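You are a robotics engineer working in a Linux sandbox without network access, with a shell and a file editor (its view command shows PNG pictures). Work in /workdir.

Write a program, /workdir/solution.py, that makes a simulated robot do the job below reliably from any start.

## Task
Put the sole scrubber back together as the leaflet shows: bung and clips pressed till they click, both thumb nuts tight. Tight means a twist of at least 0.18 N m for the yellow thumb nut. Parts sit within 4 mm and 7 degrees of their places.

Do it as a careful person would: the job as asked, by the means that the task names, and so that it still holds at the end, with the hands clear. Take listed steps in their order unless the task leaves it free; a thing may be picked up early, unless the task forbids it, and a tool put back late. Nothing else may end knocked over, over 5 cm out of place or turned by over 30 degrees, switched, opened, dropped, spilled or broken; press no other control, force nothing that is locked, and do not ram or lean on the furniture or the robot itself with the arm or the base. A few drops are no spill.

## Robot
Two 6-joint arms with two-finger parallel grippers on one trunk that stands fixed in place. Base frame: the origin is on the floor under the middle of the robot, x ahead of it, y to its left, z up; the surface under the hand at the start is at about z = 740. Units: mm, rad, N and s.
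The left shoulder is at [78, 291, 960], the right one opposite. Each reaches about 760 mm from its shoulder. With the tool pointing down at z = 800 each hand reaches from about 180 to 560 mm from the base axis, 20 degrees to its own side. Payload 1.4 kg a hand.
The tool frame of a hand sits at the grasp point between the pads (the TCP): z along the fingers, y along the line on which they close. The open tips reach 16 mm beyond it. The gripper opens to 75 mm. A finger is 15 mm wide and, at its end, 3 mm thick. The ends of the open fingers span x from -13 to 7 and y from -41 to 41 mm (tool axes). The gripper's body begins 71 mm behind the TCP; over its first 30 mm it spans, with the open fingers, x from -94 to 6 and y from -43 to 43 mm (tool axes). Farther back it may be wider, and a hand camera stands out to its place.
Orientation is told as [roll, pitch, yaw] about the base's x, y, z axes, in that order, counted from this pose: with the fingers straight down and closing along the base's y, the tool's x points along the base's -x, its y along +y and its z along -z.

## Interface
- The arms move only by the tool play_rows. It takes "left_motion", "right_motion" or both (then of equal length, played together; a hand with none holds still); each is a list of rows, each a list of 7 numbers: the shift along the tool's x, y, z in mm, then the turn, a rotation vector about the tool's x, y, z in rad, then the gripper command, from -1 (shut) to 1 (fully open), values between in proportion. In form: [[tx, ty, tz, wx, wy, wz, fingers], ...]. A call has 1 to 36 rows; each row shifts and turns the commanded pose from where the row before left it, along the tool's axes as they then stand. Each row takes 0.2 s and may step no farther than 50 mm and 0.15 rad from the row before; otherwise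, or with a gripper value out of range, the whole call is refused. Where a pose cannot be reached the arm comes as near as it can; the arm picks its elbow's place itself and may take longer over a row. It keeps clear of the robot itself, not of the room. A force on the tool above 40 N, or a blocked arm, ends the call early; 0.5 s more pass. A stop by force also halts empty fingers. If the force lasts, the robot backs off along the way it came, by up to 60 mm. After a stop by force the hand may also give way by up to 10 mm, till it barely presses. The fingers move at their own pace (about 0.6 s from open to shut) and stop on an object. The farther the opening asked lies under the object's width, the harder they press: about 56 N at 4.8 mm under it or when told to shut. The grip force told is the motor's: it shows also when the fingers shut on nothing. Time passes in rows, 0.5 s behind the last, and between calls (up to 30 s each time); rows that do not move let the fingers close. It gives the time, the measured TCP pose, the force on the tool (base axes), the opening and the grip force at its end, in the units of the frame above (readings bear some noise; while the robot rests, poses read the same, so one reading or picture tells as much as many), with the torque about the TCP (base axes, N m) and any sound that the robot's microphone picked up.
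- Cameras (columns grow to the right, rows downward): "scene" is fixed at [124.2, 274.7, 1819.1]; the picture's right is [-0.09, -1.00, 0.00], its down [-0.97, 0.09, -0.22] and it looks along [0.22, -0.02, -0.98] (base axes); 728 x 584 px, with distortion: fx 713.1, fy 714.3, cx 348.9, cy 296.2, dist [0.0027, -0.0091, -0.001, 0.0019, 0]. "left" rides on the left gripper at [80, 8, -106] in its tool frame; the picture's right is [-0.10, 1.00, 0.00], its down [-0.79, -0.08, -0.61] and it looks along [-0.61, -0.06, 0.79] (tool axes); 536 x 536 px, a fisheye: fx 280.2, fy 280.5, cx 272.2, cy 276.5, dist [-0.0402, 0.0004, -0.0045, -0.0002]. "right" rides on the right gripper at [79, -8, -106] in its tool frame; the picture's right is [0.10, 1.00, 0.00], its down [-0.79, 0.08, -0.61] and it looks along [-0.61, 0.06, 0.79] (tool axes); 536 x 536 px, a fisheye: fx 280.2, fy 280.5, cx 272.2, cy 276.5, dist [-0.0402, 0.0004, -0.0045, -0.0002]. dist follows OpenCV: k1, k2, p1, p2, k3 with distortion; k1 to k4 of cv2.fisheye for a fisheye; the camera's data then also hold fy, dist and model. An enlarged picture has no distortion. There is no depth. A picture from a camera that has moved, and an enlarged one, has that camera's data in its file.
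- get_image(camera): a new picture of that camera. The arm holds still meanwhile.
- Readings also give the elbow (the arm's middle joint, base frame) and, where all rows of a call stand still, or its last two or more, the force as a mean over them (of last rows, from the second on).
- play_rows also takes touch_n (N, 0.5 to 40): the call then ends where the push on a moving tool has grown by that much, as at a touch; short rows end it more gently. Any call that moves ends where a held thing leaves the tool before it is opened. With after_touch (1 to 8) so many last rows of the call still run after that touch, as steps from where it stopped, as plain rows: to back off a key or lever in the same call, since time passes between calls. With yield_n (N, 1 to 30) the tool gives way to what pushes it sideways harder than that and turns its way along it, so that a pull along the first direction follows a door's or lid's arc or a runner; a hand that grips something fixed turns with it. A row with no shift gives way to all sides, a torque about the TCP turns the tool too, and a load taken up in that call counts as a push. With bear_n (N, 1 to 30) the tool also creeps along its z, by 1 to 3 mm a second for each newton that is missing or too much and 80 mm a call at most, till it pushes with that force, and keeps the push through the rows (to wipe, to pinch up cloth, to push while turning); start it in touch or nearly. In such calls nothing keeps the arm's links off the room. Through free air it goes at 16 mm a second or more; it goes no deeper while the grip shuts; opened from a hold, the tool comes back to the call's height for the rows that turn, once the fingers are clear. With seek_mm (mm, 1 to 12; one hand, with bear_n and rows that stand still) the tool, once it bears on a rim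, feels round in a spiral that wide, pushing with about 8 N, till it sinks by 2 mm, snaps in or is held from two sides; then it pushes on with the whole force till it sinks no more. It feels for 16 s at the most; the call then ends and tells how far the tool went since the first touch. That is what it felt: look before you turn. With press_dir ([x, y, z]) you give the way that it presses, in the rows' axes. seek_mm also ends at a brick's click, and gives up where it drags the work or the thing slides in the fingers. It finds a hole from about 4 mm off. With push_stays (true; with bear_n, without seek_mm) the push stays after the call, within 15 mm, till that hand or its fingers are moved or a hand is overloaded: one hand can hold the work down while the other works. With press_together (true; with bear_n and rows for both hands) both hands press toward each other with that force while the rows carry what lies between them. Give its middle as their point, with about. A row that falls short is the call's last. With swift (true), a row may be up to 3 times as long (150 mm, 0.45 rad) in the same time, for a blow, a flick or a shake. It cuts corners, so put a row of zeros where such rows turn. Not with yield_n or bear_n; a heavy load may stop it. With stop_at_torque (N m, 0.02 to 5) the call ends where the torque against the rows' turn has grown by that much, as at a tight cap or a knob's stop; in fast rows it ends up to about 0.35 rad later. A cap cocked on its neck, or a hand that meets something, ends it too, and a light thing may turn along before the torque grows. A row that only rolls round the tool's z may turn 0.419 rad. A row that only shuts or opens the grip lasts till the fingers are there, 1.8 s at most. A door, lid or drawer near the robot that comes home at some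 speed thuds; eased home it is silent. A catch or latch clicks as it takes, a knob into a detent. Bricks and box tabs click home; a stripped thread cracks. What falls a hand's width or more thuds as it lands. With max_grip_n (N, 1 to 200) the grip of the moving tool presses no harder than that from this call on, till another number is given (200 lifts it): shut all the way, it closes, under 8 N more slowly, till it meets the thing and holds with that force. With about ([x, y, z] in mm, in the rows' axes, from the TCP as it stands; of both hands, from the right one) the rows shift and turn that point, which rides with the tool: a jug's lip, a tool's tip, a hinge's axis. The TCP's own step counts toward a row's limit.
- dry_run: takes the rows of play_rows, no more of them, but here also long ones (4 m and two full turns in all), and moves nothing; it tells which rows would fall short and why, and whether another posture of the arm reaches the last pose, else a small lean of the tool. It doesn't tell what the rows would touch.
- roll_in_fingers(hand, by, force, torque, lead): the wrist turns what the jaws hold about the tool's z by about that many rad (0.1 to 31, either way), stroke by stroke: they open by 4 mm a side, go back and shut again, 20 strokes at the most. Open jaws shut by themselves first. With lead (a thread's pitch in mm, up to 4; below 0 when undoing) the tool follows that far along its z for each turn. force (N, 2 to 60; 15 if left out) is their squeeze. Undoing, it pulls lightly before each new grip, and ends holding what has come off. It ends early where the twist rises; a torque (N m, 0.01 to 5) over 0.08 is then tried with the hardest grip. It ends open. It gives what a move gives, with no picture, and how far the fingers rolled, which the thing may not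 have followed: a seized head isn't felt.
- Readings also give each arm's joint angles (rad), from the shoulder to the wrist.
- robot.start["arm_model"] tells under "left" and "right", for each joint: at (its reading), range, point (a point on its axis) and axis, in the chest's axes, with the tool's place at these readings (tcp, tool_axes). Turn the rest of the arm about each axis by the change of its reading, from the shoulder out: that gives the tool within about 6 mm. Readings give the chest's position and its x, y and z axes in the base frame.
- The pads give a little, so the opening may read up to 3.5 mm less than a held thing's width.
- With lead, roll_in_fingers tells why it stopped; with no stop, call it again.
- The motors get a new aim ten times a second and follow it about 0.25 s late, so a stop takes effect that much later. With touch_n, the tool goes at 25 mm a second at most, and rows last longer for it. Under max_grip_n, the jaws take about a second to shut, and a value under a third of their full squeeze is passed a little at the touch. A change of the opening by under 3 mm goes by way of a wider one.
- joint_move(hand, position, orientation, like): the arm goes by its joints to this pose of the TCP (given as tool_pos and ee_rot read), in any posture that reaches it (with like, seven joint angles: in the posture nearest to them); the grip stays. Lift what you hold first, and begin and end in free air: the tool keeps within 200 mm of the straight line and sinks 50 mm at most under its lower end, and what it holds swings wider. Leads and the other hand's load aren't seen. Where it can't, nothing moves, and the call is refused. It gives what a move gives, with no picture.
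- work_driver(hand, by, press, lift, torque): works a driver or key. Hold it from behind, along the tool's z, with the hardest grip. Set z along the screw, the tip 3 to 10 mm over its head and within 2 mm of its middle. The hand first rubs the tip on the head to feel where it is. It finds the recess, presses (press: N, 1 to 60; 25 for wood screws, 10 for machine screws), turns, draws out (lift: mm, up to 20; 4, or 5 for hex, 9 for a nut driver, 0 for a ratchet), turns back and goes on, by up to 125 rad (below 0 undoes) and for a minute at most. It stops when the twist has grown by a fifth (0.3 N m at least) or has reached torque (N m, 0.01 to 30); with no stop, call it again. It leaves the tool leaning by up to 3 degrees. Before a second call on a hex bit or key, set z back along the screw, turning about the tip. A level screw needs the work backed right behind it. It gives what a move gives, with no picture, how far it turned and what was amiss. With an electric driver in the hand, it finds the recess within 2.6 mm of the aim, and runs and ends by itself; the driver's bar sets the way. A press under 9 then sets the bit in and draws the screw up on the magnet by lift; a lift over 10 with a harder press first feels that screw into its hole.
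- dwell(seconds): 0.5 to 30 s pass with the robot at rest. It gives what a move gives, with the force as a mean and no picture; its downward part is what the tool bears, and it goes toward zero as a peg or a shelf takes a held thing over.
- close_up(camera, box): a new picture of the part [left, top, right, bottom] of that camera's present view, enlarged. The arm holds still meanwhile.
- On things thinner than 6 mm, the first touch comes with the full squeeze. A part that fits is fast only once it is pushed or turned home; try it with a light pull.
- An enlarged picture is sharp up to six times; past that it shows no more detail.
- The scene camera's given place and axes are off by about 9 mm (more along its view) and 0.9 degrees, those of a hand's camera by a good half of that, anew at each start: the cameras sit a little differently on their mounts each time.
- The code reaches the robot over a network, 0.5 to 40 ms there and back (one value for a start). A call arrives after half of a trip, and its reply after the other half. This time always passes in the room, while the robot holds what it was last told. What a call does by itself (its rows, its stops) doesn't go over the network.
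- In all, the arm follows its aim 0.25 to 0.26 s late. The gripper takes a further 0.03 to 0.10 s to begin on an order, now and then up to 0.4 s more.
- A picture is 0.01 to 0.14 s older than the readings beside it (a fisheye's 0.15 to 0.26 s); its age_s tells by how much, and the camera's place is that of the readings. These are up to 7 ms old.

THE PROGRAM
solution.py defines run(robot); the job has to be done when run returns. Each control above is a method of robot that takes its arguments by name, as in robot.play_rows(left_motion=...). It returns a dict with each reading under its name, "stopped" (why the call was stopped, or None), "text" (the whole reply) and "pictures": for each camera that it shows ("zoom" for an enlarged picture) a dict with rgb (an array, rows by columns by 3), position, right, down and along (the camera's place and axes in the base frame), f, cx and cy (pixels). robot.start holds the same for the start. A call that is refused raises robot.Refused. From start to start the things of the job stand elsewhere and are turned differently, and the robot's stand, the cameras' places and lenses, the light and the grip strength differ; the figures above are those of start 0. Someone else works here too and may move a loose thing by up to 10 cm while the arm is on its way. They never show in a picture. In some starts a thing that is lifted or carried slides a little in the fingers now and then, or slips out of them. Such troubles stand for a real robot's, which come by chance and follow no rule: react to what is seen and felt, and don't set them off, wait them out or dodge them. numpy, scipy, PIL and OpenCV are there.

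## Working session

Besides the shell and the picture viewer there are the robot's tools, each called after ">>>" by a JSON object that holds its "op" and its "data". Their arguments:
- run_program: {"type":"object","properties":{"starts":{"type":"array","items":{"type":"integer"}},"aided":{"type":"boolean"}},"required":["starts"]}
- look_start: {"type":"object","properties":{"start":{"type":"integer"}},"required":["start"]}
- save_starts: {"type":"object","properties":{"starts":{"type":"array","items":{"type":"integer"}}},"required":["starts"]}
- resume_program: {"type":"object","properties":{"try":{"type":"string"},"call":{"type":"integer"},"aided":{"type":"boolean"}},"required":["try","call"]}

Start 0 reads:
time_s: 0.0
left_tool_pos: [289.9, 168.4, 1021.7]
left_ee_rot: [0.002, -0.007, -0.003]
left_force: [0.4, -0.2, 1.2]
left_moment: [-0.01, -0.01, 0.01]
left_opening: 75.0
left_grasp_force: 0.0
left_joint angles: [0.452, 0.127, 0.0, 1.522, 1.485, 1.576, 0.447]
left_elbow: [107.9, 276.9, 1222.0]
right_tool_pos: [264.6, -63.9, 1022.6]
right_ee_rot: [0.012, 0.0, 0.001]
right_force: [0.1, -0.1, 1.0]
right_moment: [-0.01, -0.04, 0.04]
right_opening: 75.0
right_grasp_force: 0.0
right_joint angles: [0.756, 0.283, 0.0, 1.33, 1.52, 1.562, 0.754]
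right_elbow: [128.0, -236.1, 1213.0]
chest position: [0.1, 0.1, 960.0]
chest axes: [[1.0, -0.0002, 0.0], [0.0002, 1.0, 0.0], [0.0, 0.0, 1.0]]
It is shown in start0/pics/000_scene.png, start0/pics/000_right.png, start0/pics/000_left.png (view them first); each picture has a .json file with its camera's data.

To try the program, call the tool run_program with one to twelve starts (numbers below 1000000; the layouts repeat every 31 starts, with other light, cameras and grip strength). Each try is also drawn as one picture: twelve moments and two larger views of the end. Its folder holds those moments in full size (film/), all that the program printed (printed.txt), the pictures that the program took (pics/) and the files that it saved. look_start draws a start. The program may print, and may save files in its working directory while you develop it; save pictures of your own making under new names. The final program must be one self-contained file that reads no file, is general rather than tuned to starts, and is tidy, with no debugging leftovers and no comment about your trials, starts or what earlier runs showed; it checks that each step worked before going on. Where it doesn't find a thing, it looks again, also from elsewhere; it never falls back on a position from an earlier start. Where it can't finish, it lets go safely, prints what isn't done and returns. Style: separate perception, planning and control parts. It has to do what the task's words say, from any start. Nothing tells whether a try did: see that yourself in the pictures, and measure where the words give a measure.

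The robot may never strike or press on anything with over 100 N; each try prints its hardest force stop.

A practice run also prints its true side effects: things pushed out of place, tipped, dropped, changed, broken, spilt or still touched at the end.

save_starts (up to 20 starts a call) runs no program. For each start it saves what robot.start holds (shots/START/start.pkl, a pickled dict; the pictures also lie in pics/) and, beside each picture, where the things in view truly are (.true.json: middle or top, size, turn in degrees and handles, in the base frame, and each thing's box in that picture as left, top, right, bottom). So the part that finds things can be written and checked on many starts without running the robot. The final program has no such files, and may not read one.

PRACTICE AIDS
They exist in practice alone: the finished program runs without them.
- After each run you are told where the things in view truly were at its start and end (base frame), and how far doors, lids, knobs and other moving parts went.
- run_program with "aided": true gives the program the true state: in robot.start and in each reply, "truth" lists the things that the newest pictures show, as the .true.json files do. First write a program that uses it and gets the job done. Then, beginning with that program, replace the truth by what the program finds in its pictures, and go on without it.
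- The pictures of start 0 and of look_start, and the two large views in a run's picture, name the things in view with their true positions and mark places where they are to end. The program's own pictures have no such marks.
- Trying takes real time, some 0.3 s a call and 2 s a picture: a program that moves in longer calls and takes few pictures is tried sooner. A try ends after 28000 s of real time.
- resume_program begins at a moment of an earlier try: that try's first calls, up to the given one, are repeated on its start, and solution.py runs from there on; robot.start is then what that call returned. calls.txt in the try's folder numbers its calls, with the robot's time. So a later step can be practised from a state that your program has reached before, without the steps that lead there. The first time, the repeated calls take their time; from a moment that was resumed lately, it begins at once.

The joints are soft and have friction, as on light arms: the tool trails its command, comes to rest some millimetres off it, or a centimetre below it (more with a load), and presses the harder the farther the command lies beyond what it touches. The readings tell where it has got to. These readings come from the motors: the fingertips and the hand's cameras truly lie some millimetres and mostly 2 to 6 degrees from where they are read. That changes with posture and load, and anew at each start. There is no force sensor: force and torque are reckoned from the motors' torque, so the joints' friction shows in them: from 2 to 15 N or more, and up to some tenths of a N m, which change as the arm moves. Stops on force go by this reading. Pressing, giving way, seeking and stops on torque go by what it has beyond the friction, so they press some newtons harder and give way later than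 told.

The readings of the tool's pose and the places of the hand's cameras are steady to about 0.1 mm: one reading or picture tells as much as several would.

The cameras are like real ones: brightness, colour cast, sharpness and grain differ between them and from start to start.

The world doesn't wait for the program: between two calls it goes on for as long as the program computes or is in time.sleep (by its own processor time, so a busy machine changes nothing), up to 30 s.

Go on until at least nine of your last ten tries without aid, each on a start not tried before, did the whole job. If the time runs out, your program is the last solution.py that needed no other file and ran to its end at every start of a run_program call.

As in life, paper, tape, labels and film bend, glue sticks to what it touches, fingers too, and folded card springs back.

```bash
cd /workdir; ls -laR . | head -50; cat start0/pics/*.json
```

```text
.:
total 16
drwxr-xr-x  4 agent agent 4096 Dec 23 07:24 .
drwxr-xr-x 22 root  root  4096 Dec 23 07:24 ..
drwxr-xr-x  2 agent agent 4096 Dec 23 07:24 pics
drwxr-xr-x  3 agent agent 4096 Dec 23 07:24 start0

./pics:
total 8
drwxr-xr-x 2 agent agent 4096 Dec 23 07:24 .
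drwxr-xr-x 4 agent agent 4096 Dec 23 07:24 ..

./start0:
total 12
drwxr-xr-x 3 agent agent 4096 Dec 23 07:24 .
drwxr-xr-x 4 agent agent 4096 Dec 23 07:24 ..
drwxr-xr-x 2 agent agent 4096 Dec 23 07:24 pics

./start0/pics:
total 1336
drwxr-xr-x 2 agent agent   4096 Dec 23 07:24 .
drwxr-xr-x 3 agent agent   4096 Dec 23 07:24 ..
-rw-r--r-- 1 agent agent    274 Jan  1  1970 000_left.json
-rw-r--r-- 1 agent agent 380981 Jan  1  1970 000_left.png
-rw-r--r-- 1 agent agent    272 Jan  1  1970 000_right.json
-rw-r--r-- 1 agent agent 360490 Jan  1  1970 000_right.png
-rw-r--r-- 1 agent agent    275 Jan  1  1970 000_scene.json
-rw-r--r-- 1 agent agent 594483 Jan  1  1970 000_scene.png
{"position": [209.3, 175.8, 1127.5], "right": [0.101, 0.9948, 0.0031], "down": [0.7828, -0.0814, 0.6169], "along": [0.6139, -0.0599, -0.7871], "f": 280.2, "cx": 272.2, "cy": 276.5, "fy": 280.5, "dist": [-0.0402, 0.0004, -0.0045, -0.0002], "model": "fisheye", "age_s": 0.204}{"position": [185.9, -72.9, 1128.8], "right": [-0.099, 0.995, 0.0116], "down": [0.7882, 0.0712, 0.6113], "along": [0.6074, 0.0696, -0.7913], "f": 280.2, "cx": 272.2, "cy": 276.5, "fy": 280.5, "dist": [-0.0402, 0.0004, -0.0045, -0.0002], "model": "fisheye", "age_s": 0.202}{"position": [124.2, 274.7, 1819.1], "right": [-0.0928, -0.9957, 0.0], "down": [-0.9721, 0.0906, -0.2163], "along": [0.2153, -0.0201, -0.9763], "f": 713.1, "cx": 348.9, "cy": 296.2, "fy": 714.3, "dist": [0.0027, -0.0091, -0.001, 0.0019, 0], "model": "radial", "age_s": 0.072}
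```

View /workdir/start0/pics/000_scene.png

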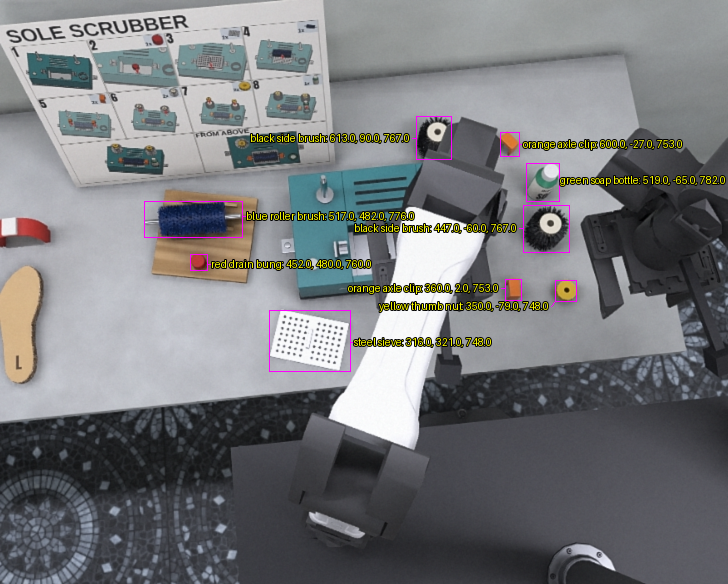

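View /workdir/start0/pics/000_right.png

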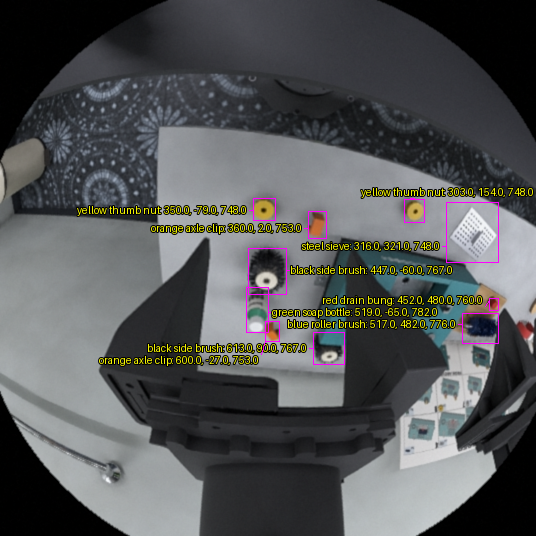

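View /workdir/start0/pics/000_left.png

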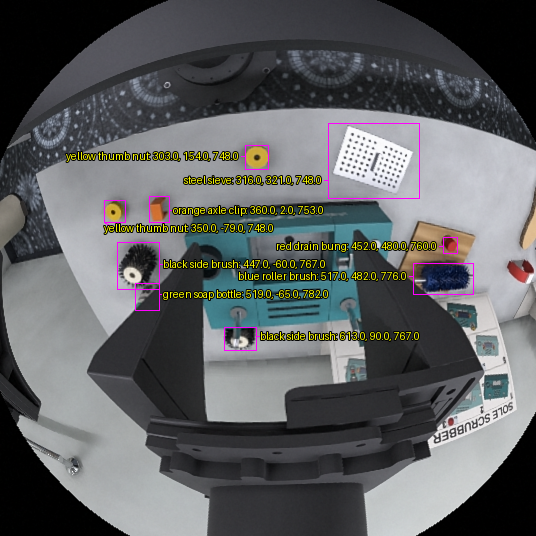

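>>> {"op": "save_starts", "data": {"starts": [0,1,2,3,4,5,6,7,8,9,10,11,12,13,14,15,16,17,18,19]}}

```text
shots/0: start.pkl, pics/000_scene.true.json, pics/000_right.true.json, pics/000_left.true.json
shots/1: start.pkl, pics/000_scene.true.json, pics/000_right.true.json, pics/000_left.true.json
shots/2: start.pkl, pics/000_scene.true.json, pics/000_right.true.json, pics/000_left.true.json
shots/3: start.pkl, pics/000_scene.true.json, pics/000_right.true.json, pics/000_left.true.json
shots/4: start.pkl, pics/000_scene.true.json, pics/000_right.true.json, pics/000_left.true.json
shots/5: start.pkl, pics/000_scene.true.json, pics/000_right.true.json, pics/000_left.true.json
shots/6: start.pkl, pics/000_scene.true.json, pics/000_right.true.json, pics/000_left.true.json
shots/7: start.pkl, pics/000_scene.true.json, pics/000_right.true.json, pics/000_left.true.json
shots/8: start.pkl, pics/000_scene.true.json, pics/000_right.true.json, pics/000_left.true.json
shots/9: start.pkl, pics/000_scene.true.json, pics/000_right.true.json, pics/000_left.true.json
shots/10: start.pkl, pics/000_scene.true.json, pics/000_right.true.json, pics/000_left.true.json
shots/11: start.pkl, pics/000_scene.true.json, pics/000_right.true.json, pics/000_left.true.json
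shots/12: start.pkl, pics/000_scene.true.json, pics/000_right.true.json, pics/000_left.true.json
shots/13: start.pkl, pics/000_scene.true.json, pics/000_right.true.json, pics/000_left.true.json
shots/14: start.pkl, pics/000_scene.true.json, pics/000_right.true.json, pics/000_left.true.json
shots/15: start.pkl, pics/000_scene.true.json, pics/000_right.true.json, pics/000_left.true.json
shots/16: start.pkl, pics/000_scene.true.json, pics/000_right.true.json, pics/000_left.true.json
shots/17: start.pkl, pics/000_scene.true.json, pics/000_right.true.json, pics/000_left.true.json
shots/18: start.pkl, pics/000_scene.true.json, pics/000_right.true.json, pics/000_left.true.json
shots/19: start.pkl, pics/000_scene.true.json, pics/000_right.true.json, pics/000_left.true.json
```

>>> {"op": "look_start", "data": {"start": 1}}

```text
time_s: 0.0
left_tool_pos: [307.3, 298.6, 1021.1]
left_ee_rot: [-0.001, -0.009, -0.013]
left_force: [-0.4, 0.0, 0.1]
left_moment: [-0.02, 0.02, 0.0]
left_opening: 75.0
left_grasp_force: 0.0
left_joint angles: [0.005, 0.073, 0.0, 1.585, 1.473, 1.569, -0.005]
left_elbow: [100.1, 300.0, 1223.0]
right_tool_pos: [317.5, -232.9, 1022.0]
right_ee_rot: [0.007, -0.002, 0.002]
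right_force: [-0.4, -0.4, -0.4]
right_moment: [0.03, 0.01, 0.01]
right_opening: 75.0
right_grasp_force: 0.0
right_joint angles: [0.216, 0.15, 0.0, 1.497, 1.492, 1.564, 0.213]
right_elbow: [117.9, -286.8, 1220.8]
chest position: [0.1, 0.1, 959.9]
chest axes: [[1.0, -0.0002, 0.0], [0.0002, 1.0, 0.0], [0.0, 0.0, 1.0]]
pictures: runs/002_start1/pics/000_scene.png, runs/002_start1/pics/000_right.png, runs/002_start1/pics/000_left.png
```

```bash
cd /workdir; ls; ls -R shots/0 runs; cat shots/0/pics/*.true.json; python3 -c "
import pickle
d=pickle.load(open('shots/0/start.pkl','rb'))
for k,v in d.items():
    if k=='pictures':
        for c,p in v.items(): print(c,{a:(b if a!='rgb' else b.shape) for a,b in p.items()})
    else: print(k,repr(v))
"; nproc; free -g; python3 --version; pip list 2>/dev/null
```

```text
pics
runs
shots
start0
runs:
002_start1

runs/002_start1:
pics

runs/002_start1/pics:
000_left.json
000_left.png
000_right.json
000_right.png
000_scene.json
000_scene.png

shots/0:
pics
start.pkl

shots/0/pics:
000_left.json
000_left.png
000_left.true.json
000_right.json
000_right.png
000_right.true.json
000_scene.json
000_scene.png
000_scene.true.json
{"time_s": 0.0, "things": [{"name": "steel sieve", "centre": [316.0, 321.0, 748.0], "size": [110.0, 76.0, 16.0], "yaw": -108.0, "tilt": 0, "foot_top_z": [740.0, 756.0], "box": [328, 123, 419, 198]}, {"name": "blue roller brush", "centre": [517.0, 482.0, 776.0], "size": [149.0, 47.0, 47.0], "yaw": 88.0, "tilt": 0, "foot_top_z": [753.0, 800.0], "box": [413, 263, 473, 294]}, {"name": "green soap bottle", "centre": [519.0, -65.0, 782.0], "size": [34.0, 34.0, 85.0], "yaw": -65.0, "tilt": 0, "foot_top_z": [740.0, 825.0], "box": [135, 283, 159, 310]}, {"name": "black side brush", "centre": [613.0, 90.0, 767.0], "size": [57.0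, 57.0, 55.0], "yaw": -138.0, "tilt": 0, "foot_top_z": [740.0, 795.0], "box": [224, 327, 256, 350]}, {"name": "black side brush", "centre": [447.0, -60.0, 767.0], "size": [57.0, 57.0, 55.0], "yaw": -178.0, "tilt": 0, "foot_top_z": [740.0, 795.0], "box": [117, 242, 159, 289]}, {"name": "red drain bung", "centre": [452.0, 480.0, 760.0], "size": [22.0, 22.0, 22.0], "yaw": -102.0, "tilt": 0, "foot_top_z": [749.0, 771.0], "box": [443, 237, 457, 253]}, {"name": "orange axle clip", "centre": [360.0, 2.0, 753.0], "size": [17.0, 28.0, 27.0], "yaw": 86.0, "tilt": 0, "foot_top_z": [740.0, 767.0], "box": [149, 196, 169, 222]}, {"name": "yellow thumb nut", "centre": [303.0, 154.0, 748.0], "size": [30.0, 30.0, 16.0], "yaw": 36.0, "tilt": 0, "foot_top_z": [740.0, 756.0], "box": [245, 145, 268, 169]}, {"name": "orange axle clip", "centre": [600.0, -27.0, 753.0], "size": [17.0, 28.0, 27.0], "yaw": 126.0, "tilt": 0, "foot_top_z": [740.0, 767.0]}, {"name": "yellow thumb nut", "centre": [350.0, -79.0, 748.0], "size": [30.0, 30.0, 16.0], "yaw": 87.0, "tilt": 0, "foot_top_z": [740.0, 756.0], "box": [104, 200, 125, 222]}]}{"time_s": 0.0, "things": [{"name": "steel sieve", "centre": [316.0, 321.0, 748.0], "size": [110.0, 76.0, 16.0], "yaw": -108.0, "tilt": 0, "foot_top_z": [740.0, 756.0], "box": [446, 202, 498, 262]}, {"name": "blue roller brush", "centre": [517.0, 482.0, 776.0], "size": [149.0, 47.0, 47.0], "yaw": 88.0, "tilt": 0, "foot_top_z": [753.0, 800.0], "box": [462, 313, 498, 343]}, {"name": "green soap bottle", "centre": [519.0, -65.0, 782.0], "size": [34.0, 34.0, 85.0], "yaw": -65.0, "tilt": 0, "foot_top_z": [740.0, 825.0], "box": [246, 287, 268, 332]}, {"name": "black side brush", "centre": [613.0, 90.0, 767.0], "size": [57.0, 57.0, 55.0], "yaw": -138.0, "tilt": 0, "foot_top_z": [740.0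, 795.0], "box": [313, 332, 344, 364]}, {"name": "black side brush", "centre": [447.0, -60.0, 767.0], "size": [57.0, 57.0, 55.0], "yaw": -178.0, "tilt": 0, "foot_top_z": [740.0, 795.0], "box": [248, 248, 286, 294]}, {"name": "red drain bung", "centre": [452.0, 480.0, 760.0], "size": [22.0, 22.0, 22.0], "yaw": -102.0, "tilt": 0, "foot_top_z": [749.0, 771.0], "box": [489, 298, 498, 310]}, {"name": "orange axle clip", "centre": [360.0, 2.0, 753.0], "size": [17.0, 28.0, 27.0], "yaw": 86.0, "tilt": 0, "foot_top_z": [740.0, 767.0], "box": [308, 211, 326, 238]}, {"name": "yellow thumb nut", "centre": [303.0, 154.0, 748.0], "size": [30.0, 30.0, 16.0], "yaw": 36.0, "tilt": 0, "foot_top_z": [740.0, 756.0], "box": [404, 199, 424, 222]}, {"name": "orange axle clip", "centre": [600.0, -27.0, 753.0], "size": [17.0, 28.0, 27.0], "yaw": 126.0, "tilt": 0, "foot_top_z": [740.0, 767.0], "box": [265, 321, 279, 341]}, {"name": "yellow thumb nut", "centre": [350.0, -79.0, 748.0], "size": [30.0, 30.0, 16.0], "yaw": 87.0, "tilt": 0, "foot_top_z": [740.0, 756.0], "box": [253, 198, 275, 220]}]}{"time_s": 0.0, "things": [{"name": "steel sieve", "centre": [316.0, 321.0, 748.0], "size": [110.0, 76.0, 16.0], "yaw": -108.0, "tilt": 0, "foot_top_z": [740.0, 756.0], "box": [269, 310, 350, 371]}, {"name": "blue roller brush", "centre": [517.0, 482.0, 776.0], "size": [149.0, 47.0, 47.0], "yaw": 88.0, "tilt": 0, "foot_top_z": [753.0, 800.0], "box": [144, 201, 242, 237]}, {"name": "green soap bottle", "centre": [519.0, -65.0, 782.0], "size": [34.0, 34.0, 85.0], "yaw": -65.0, "tilt": 0, "foot_top_z": [740.0, 825.0], "box": [526, 163, 559, 201]}, {"name": "black side brush", "centre": [613.0, 90.0, 767.0], "size": [57.0, 57.0, 55.0], "yaw": -138.0, "tilt": 0, "foot_top_z": [740.0, 795.0], "box": [416, 116, 451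, 159]}, {"name": "black side brush", "centre": [447.0, -60.0, 767.0], "size": [57.0, 57.0, 55.0], "yaw": -178.0, "tilt": 0, "foot_top_z": [740.0, 795.0], "box": [523, 205, 569, 252]}, {"name": "red drain bung", "centre": [452.0, 480.0, 760.0], "size": [22.0, 22.0, 22.0], "yaw": -102.0, "tilt": 0, "foot_top_z": [749.0, 771.0], "box": [190, 254, 207, 270]}, {"name": "orange axle clip", "centre": [360.0, 2.0, 753.0], "size": [17.0, 28.0, 27.0], "yaw": 86.0, "tilt": 0, "foot_top_z": [740.0, 767.0], "box": [505, 279, 521, 300]}, {"name": "yellow thumb nut", "centre": [303.0, 154.0, 748.0], "size": [30.0, 30.0, 16.0], "yaw": 36.0, "tilt": 0, "foot_top_z": [740.0, 756.0]}, {"name": "orange axle clip", "centre": [600.0, -27.0, 753.0], "size": [17.0, 28.0, 27.0], "yaw": 126.0, "tilt": 0, "foot_top_z": [740.0, 767.0], "box": [500, 132, 519, 156]}, {"name": "yellow thumb nut", "centre": [350.0, -79.0, 748.0], "size": [30.0, 30.0, 16.0], "yaw": 87.0, "tilt": 0, "foot_top_z": [740.0, 756.0], "box": [555, 280, 576, 301]}]}stopped None
text 'time_s: 0.0\nleft_tool_pos: [289.9, 168.4, 1021.7]\nleft_ee_rot: [0.002, -0.007, -0.003]\nleft_force: [0.4, -0.2, 1.2]\nleft_moment: [-0.01, -0.01, 0.01]\nleft_opening: 75.0\nleft_grasp_force: 0.0\nleft_joint angles: [0.452, 0.127, 0.0, 1.522, 1.485, 1.576, 0.447]\nleft_elbow: [107.9, 276.9, 1222.0]\nright_tool_pos: [264.6, -63.9, 1022.6]\nright_ee_rot: [0.012, 0.0, 0.001]\nright_force: [0.1, -0.1, 1.0]\nright_moment: [-0.01, -0.04, 0.04]\nright_opening: 75.0\nright_grasp_force: 0.0\nright_joint angles: [0.756, 0.283, 0.0, 1.33, 1.52, 1.562, 0.754]\nright_elbow: [128.0, -236.1, 1213.0]\nchest position: [0.1, 0.1, 960.0]\nchest axes: [[1.0, -0.0002, 0.0], [0.0002, 1.0, 0.0], [0.0, 0.0, 1.0]]'
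time_s 0.0
left_tool_pos [289.9, 168.4, 1021.7]
left_ee_rot [0.002, -0.007, -0.003]
left_force [0.4, -0.2, 1.2]
left_moment [-0.01, -0.01, 0.01]
left_opening 75.0
left_grasp_force 0.0
left_joint angles [0.452, 0.127, 0.0, 1.522, 1.485, 1.576, 0.447]
left_elbow [107.9, 276.9, 1222.0]
right_tool_pos [264.6, -63.9, 1022.6]
right_ee_rot [0.012, 0.0, 0.001]
right_force [0.1, -0.1, 1.0]
right_moment [-0.01, -0.04, 0.04]
right_opening 75.0
right_grasp_force 0.0
right_joint angles [0.756, 0.283, 0.0, 1.33, 1.52, 1.562, 0.754]
right_elbow [128.0, -236.1, 1213.0]
chest position [0.1, 0.1, 960.0]
chest axes [[1.0, -0.0002, 0.0], [0.0002, 1.0, 0.0], [0.0, 0.0, 1.0]]
scene {'position': array([ 124.2,  274.7, 1819.1]), 'right': array([-0.0928, -0.9957,  0.    ]), 'down': array([-0.9721,  0.0906, -0.2163]), 'along': array([ 0.2153, -0.0201, -0.9763]), 'f': 713.1, 'cx': 348.9, 'cy': 296.2, 'fy': 714.3, 'dist': array([ 0.0027, -0.0091, -0.001 ,  0.0019,  0.    ]), 'model': 'radial', 'age_s': 0.072, 'rgb': (584, 728, 3)}
right {'position': array([ 185.9,  -72.9, 1128.8]), 'right': array([-0.099 ,  0.995 ,  0.0116]), 'down': array([0.7882, 0.0712, 0.6113]), 'along': array([ 0.6074,  0.0696, -0.7913]), 'f': 280.2, 'cx': 272.2, 'cy': 276.5, 'fy': 280.5, 'dist': array([-0.0402,  0.0004, -0.0045, -0.0002]), 'model': 'fisheye', 'age_s': 0.202, 'rgb': (536, 536, 3)}
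left {'position': array([ 209.3,  175.8, 1127.5]), 'right': array([0.101 , 0.9948, 0.0031]), 'down': array([ 0.7828, -0.0814,  0.6169]), 'along': array([ 0.6139, -0.0599, -0.7871]), 'f': 280.2, 'cx': 272.2, 'cy': 276.5, 'fy': 280.5, 'dist': array([-0.0402,  0.0004, -0.0045, -0.0002]), 'model': 'fisheye', 'age_s': 0.204, 'rgb': (536, 536, 3)}
arm_model {'left': {'at': [0.45152, 0.12741, 0.0, 1.5221, 1.48597, 1.57603, 0.4475], 'range': [[-2.58309, 3.01942], [-1.53589, 2.05949], [0.0, 0.0], [0.03491, 3.05433], [-1.53589, 1.53589], [0.03491, 3.10669], [-2.05949, 2.05949]], 'point': [[60.0, 300.0, -40.9], [78.0, 291.3, 0.0], [78.0, 291.3, 0.0], [108.2, 276.6, 261.9], [332.2, 168.0, 302.4], [368.1, 150.6, 228.6], [332.9, 167.9, 193.1]], 'axis': [[0.0, 0.0, -1.0], [0.4363, 0.8998, 0.0], [0.0, 0.0, 0.0], [0.4363, 0.8998, 0.0], [0.4363, 0.8998, 0.0], [0.8998, -0.4362, 0.006], [-0.0077, -0.0021, 1.0]], 'slides': [False, False, False, False, False, False, False], 'tcp': [289.9, 168.4, 61.8], 'tool_axes': [[-1.0, 0.0039, -0.0077], [0.0039, 1.0, 0.0022], [0.0077, 0.0021, -1.0]]}, 'right': {'at': [0.7559, 0.28327, 0.0, 1.33046, 1.52053, 1.56207, 0.75485], 'range': [[-2.58309, 3.01942], [-1.53589, 2.05949], [0.0, 0.0], [0.03491, 3.05433], [-1.53589, 1.53589], [0.03491, 3.10669], [-2.05949, 2.05949]], 'point': [[60.0, -300.0, -40.9], [74.5, -286.3, 0.0], [74.5, -286.3, 0.0], [128.2, -235.7, 253.5], [308.2, -66.0, 302.9], [337.4, -38.6, 229.2], [308.6, -65.2, 193.6]], 'axis': [[0.0, 0.0, 1.0], [-0.6859, 0.7277, 0.0], [0.0, 0.0, 0.0], [-0.6859, 0.7277, 0.0], [-0.6859, 0.7277, 0.0], [-0.7277, -0.6859, -0.0074], [-0.0006, 0.0114, -0.9999]], 'slides': [False, False, False, False, False, False, False], 'tcp': [264.5, -63.8, 62.6], 'tool_axes': [[-1.0, -0.0011, 0.0006], [-0.0011, 0.9999, 0.0114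], [-0.0006, 0.0114, -0.9999]]}}
2
               total        used        free      shared  buff/cache   available
Mem:               3           0           3           0           0           3
Swap:              0           0           0
Python 3.13.15
```

View /workdir/runs/002_start1/pics/000_scene.png

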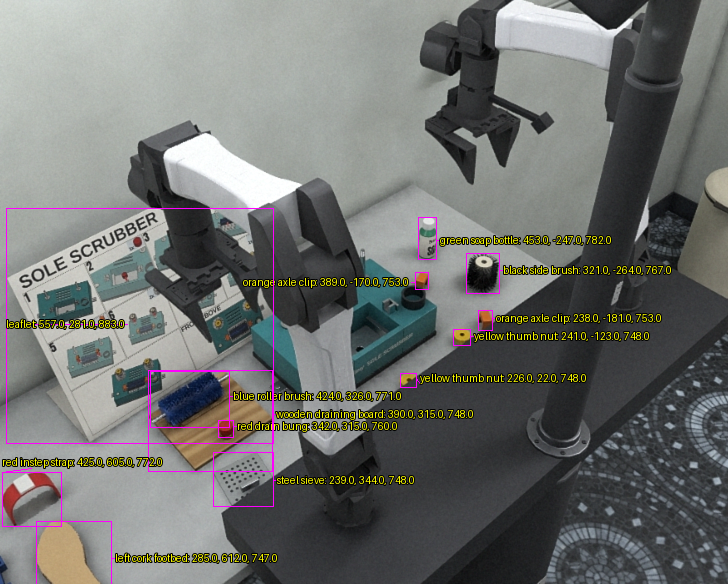

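>>> {"op": "save_starts", "data": {"starts": [20,21,22,23,24,25,26,27,28,29,30]}}

```text
shots/20: start.pkl, pics/000_scene.true.json, pics/000_right.true.json, pics/000_left.true.json
shots/21: start.pkl, pics/000_scene.true.json, pics/000_right.true.json, pics/000_left.true.json
shots/22: start.pkl, pics/000_scene.true.json, pics/000_right.true.json, pics/000_left.true.json
shots/23: start.pkl, pics/000_scene.true.json, pics/000_right.true.json, pics/000_left.true.json
shots/24: start.pkl, pics/000_scene.true.json, pics/000_right.true.json, pics/000_left.true.json
shots/25: start.pkl, pics/000_scene.true.json, pics/000_right.true.json, pics/000_left.true.json
shots/26: start.pkl, pics/000_scene.true.json, pics/000_right.true.json, pics/000_left.true.json
shots/27: start.pkl, pics/000_scene.true.json, pics/000_right.true.json, pics/000_left.true.json
shots/28: start.pkl, pics/000_scene.true.json, pics/000_right.true.json, pics/000_left.true.json
shots/29: start.pkl, pics/000_scene.true.json, pics/000_right.true.json, pics/000_left.true.json
shots/30: start.pkl, pics/000_scene.true.json, pics/000_right.true.json, pics/000_left.true.json
```

```bash
cd /workdir; mkdir -p tmp; python3 -c "
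import cv2,numpy as np,scipy,PIL;print(cv2.__version__,np.__version__,scipy.__version__,PIL.__version__)
import pickle
for g in range(0,20,6):
    ims=[]
    for s in range(g,min(g+6,20)):
        d=pickle.load(open(f'shots/{s}/start.pkl','rb'))
        im=d['pictures']['scene']['rgb'][:,:,::-1].copy()
        print(s,im.shape,d['pictures']['scene']['position'],d['pictures']['scene']['along'],d['pictures']['scene']['f'],d['pictures']['left']['f'],d['pictures']['left']['rgb'].shape,d['left_tool_pos'],d['right_tool_pos'])
        im=cv2.resize(im,(728,584))
        cv2.putText(im,str(s),(10,30),0,1,(0,0,255),2)
        ims.append(im)
    while len(ims)<6: ims.append(np.zeros_like(ims[0]))
    cv2.imwrite(f'tmp/m{g}.png',np.vstack([np.hstack(ims[:3]),np.hstack(ims[3:])]))
"; which gcc g++ cc; python3 -c "import matplotlib" ; python3 -c "import sklearn"; python3 -c "import torch"; python3 -c "import numba"; python3 -c "import mujoco"
```

```text
4.12.0 2.3.5 1.16.1 12.3.0
0 (584, 728, 3) [ 124.2  274.7 1819.1] [ 0.2153 -0.0201 -0.9763] 713.1 280.2 (536, 536, 3) [289.9, 168.4, 1021.7] [264.6, -63.9, 1022.6]
1 (584, 728, 3) [-405.1  689.4 1782.3] [ 0.5498 -0.4891 -0.6771] 800.0 280.2 (536, 536, 3) [307.3, 298.6, 1021.1] [317.5, -232.9, 1022.0]
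2 (584, 728, 3) [-165.4   62.  2245.2] [ 0.3191  0.139  -0.9375] 737.8 280.2 (536, 536, 3) [304.9, 421.4, 1022.0] [397.5, -302.9, 884.8]
3 (584, 728, 3) [ 133.5  290.7 1854.6] [ 0.2869 -0.189  -0.9391] 657.6 280.2 (536, 536, 3) [256.1, 91.9, 1022.9] [276.6, -185.7, 1021.6]
4 (584, 728, 3) [ -57.1 1261.5 1367.7] [ 0.334  -0.8557 -0.3952] 800.0 280.2 (536, 536, 3) [302.5, 140.9, 1022.3] [299.8, -153.2, 1023.5]
5 (584, 728, 3) [  88.7  269.7 1895.1] [ 0.2873  0.0097 -0.9578] 641.3 280.2 (536, 536, 3) [315.4, 235.3, 1021.5] [261.1, -76.0, 1022.4]
6 (584, 728, 3) [  52.7  979.1 1613. ] [ 0.3706 -0.582  -0.7238] 708.8 280.2 (536, 536, 3) [271.2, 345.4, 1021.0] [397.1, -302.2, 884.9]
7 (584, 728, 3) [  25.9  133.3 1878.7] [ 0.3401  0.0158 -0.9403] 684.3 280.2 (536, 536, 3) [282.7, 175.2, 1021.5] [397.4, -299.9, 885.2]
8 (584, 728, 3) [ 216.3  810.8 1445.1] [ 0.1955 -0.7663 -0.612 ] 668.4 280.2 (536, 536, 3) [253.3, 102.3, 1022.0] [296.2, -150.7, 1022.0]
9 (584, 728, 3) [ -44.7  282.  2145.5] [ 0.307  -0.0952 -0.9469] 800.0 280.2 (536, 536, 3) [291.4, 165.0, 1021.8] [266.2, -56.7, 1021.8]
10 (584, 728, 3) [ 135.5 -167.  1854.5] [ 0.2652  0.2952 -0.9179] 643.7 280.2 (536, 536, 3) [221.3, 498.6, 1019.8] [293.5, -414.9, 1020.9]
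11 (584, 728, 3) [ -26.2  135.3 2230.1] [ 0.3298 -0.1163 -0.9369] 780.4 280.2 (536, 536, 3) [250.5, 106.3, 1022.3] [252.1, -471.5, 1018.8]
12 (584, 728, 3) [  19.4  885.7 1493.6] [ 0.3445 -0.6455 -0.6817] 642.9 280.2 (536, 536, 3) [308.1, 247.2, 1022.1] [397.5, -300.0, 885.0]
13 (584, 728, 3) [-207.4  241.  2276.5] [ 0.3405  0.0081 -0.9402] 797.7 280.2 (536, 536, 3) [262.9, 351.0, 1021.0] [394.2, -301.0, 885.3]
14 (584, 728, 3) [ 134.7  -22.5 1902.9] [ 0.2808 -0.0278 -0.9594] 566.7 280.2 (536, 536, 3) [258.2, 87.1, 1022.5] [231.3, -492.4, 1022.1]
15 (584, 728, 3) [ 249.2  141.1 1838.7] [ 0.1725 -0.3162 -0.9329] 747.6 280.2 (536, 536, 3) [305.6, 297.9, 1020.2] [268.7, -287.8, 1021.0]
16 (584, 728, 3) [  33.7  182.7 1953.9] [ 0.2768  0.0256 -0.9606] 631.1 280.2 (536, 536, 3) [256.0, 299.3, 1020.5] [394.5, -302.2, 885.1]
17 (584, 728, 3) [ 399.8  651.2 1731.4] [ 0.1402 -0.5708 -0.809 ] 739.1 280.2 (536, 536, 3) [276.9, 440.8, 1020.8] [243.8, -479.0, 1019.9]
18 (584, 728, 3) [ 253.7  819.9 1521.4] [ 0.2204 -0.6806 -0.6987] 585.3 280.2 (536, 536, 3) [247.0, 113.9, 1022.1] [291.6, -159.7, 1021.8]
19 (584, 728, 3) [ -14.5 -188.9 2164.9] [ 0.3332  0.1112 -0.9363] 800.0 280.2 (536, 536, 3) [305.6, 299.8, 1020.6] [301.9, -252.7, 1021.8]which: no gcc in (/usr/local/sbin:/usr/local/bin:/usr/sbin:/usr/bin:/sbin:/bin)
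which: no g++ in (/usr/local/sbin:/usr/local/bin:/usr/sbin:/usr/bin:/sbin:/bin)
which: no cc in (/usr/local/sbin:/usr/local/bin:/usr/sbin:/usr/bin:/sbin:/bin)
Traceback (most recent call last):
  File "<string>", line 1, in <module>
    import matplotlib
ModuleNotFoundError: No module named 'matplotlib'
Traceback (most recent call last):
  File "<string>", line 1, in <module>
    import sklearn
ModuleNotFoundError: No module named 'sklearn'
Traceback (most recent call last):
  File "<string>", line 1, in <module>
    import torch
ModuleNotFoundError: No module named 'torch'
Traceback (most recent call last):
  File "<string>", line 1, in <module>
    import numba
ModuleNotFoundError: No module named 'numba'
```

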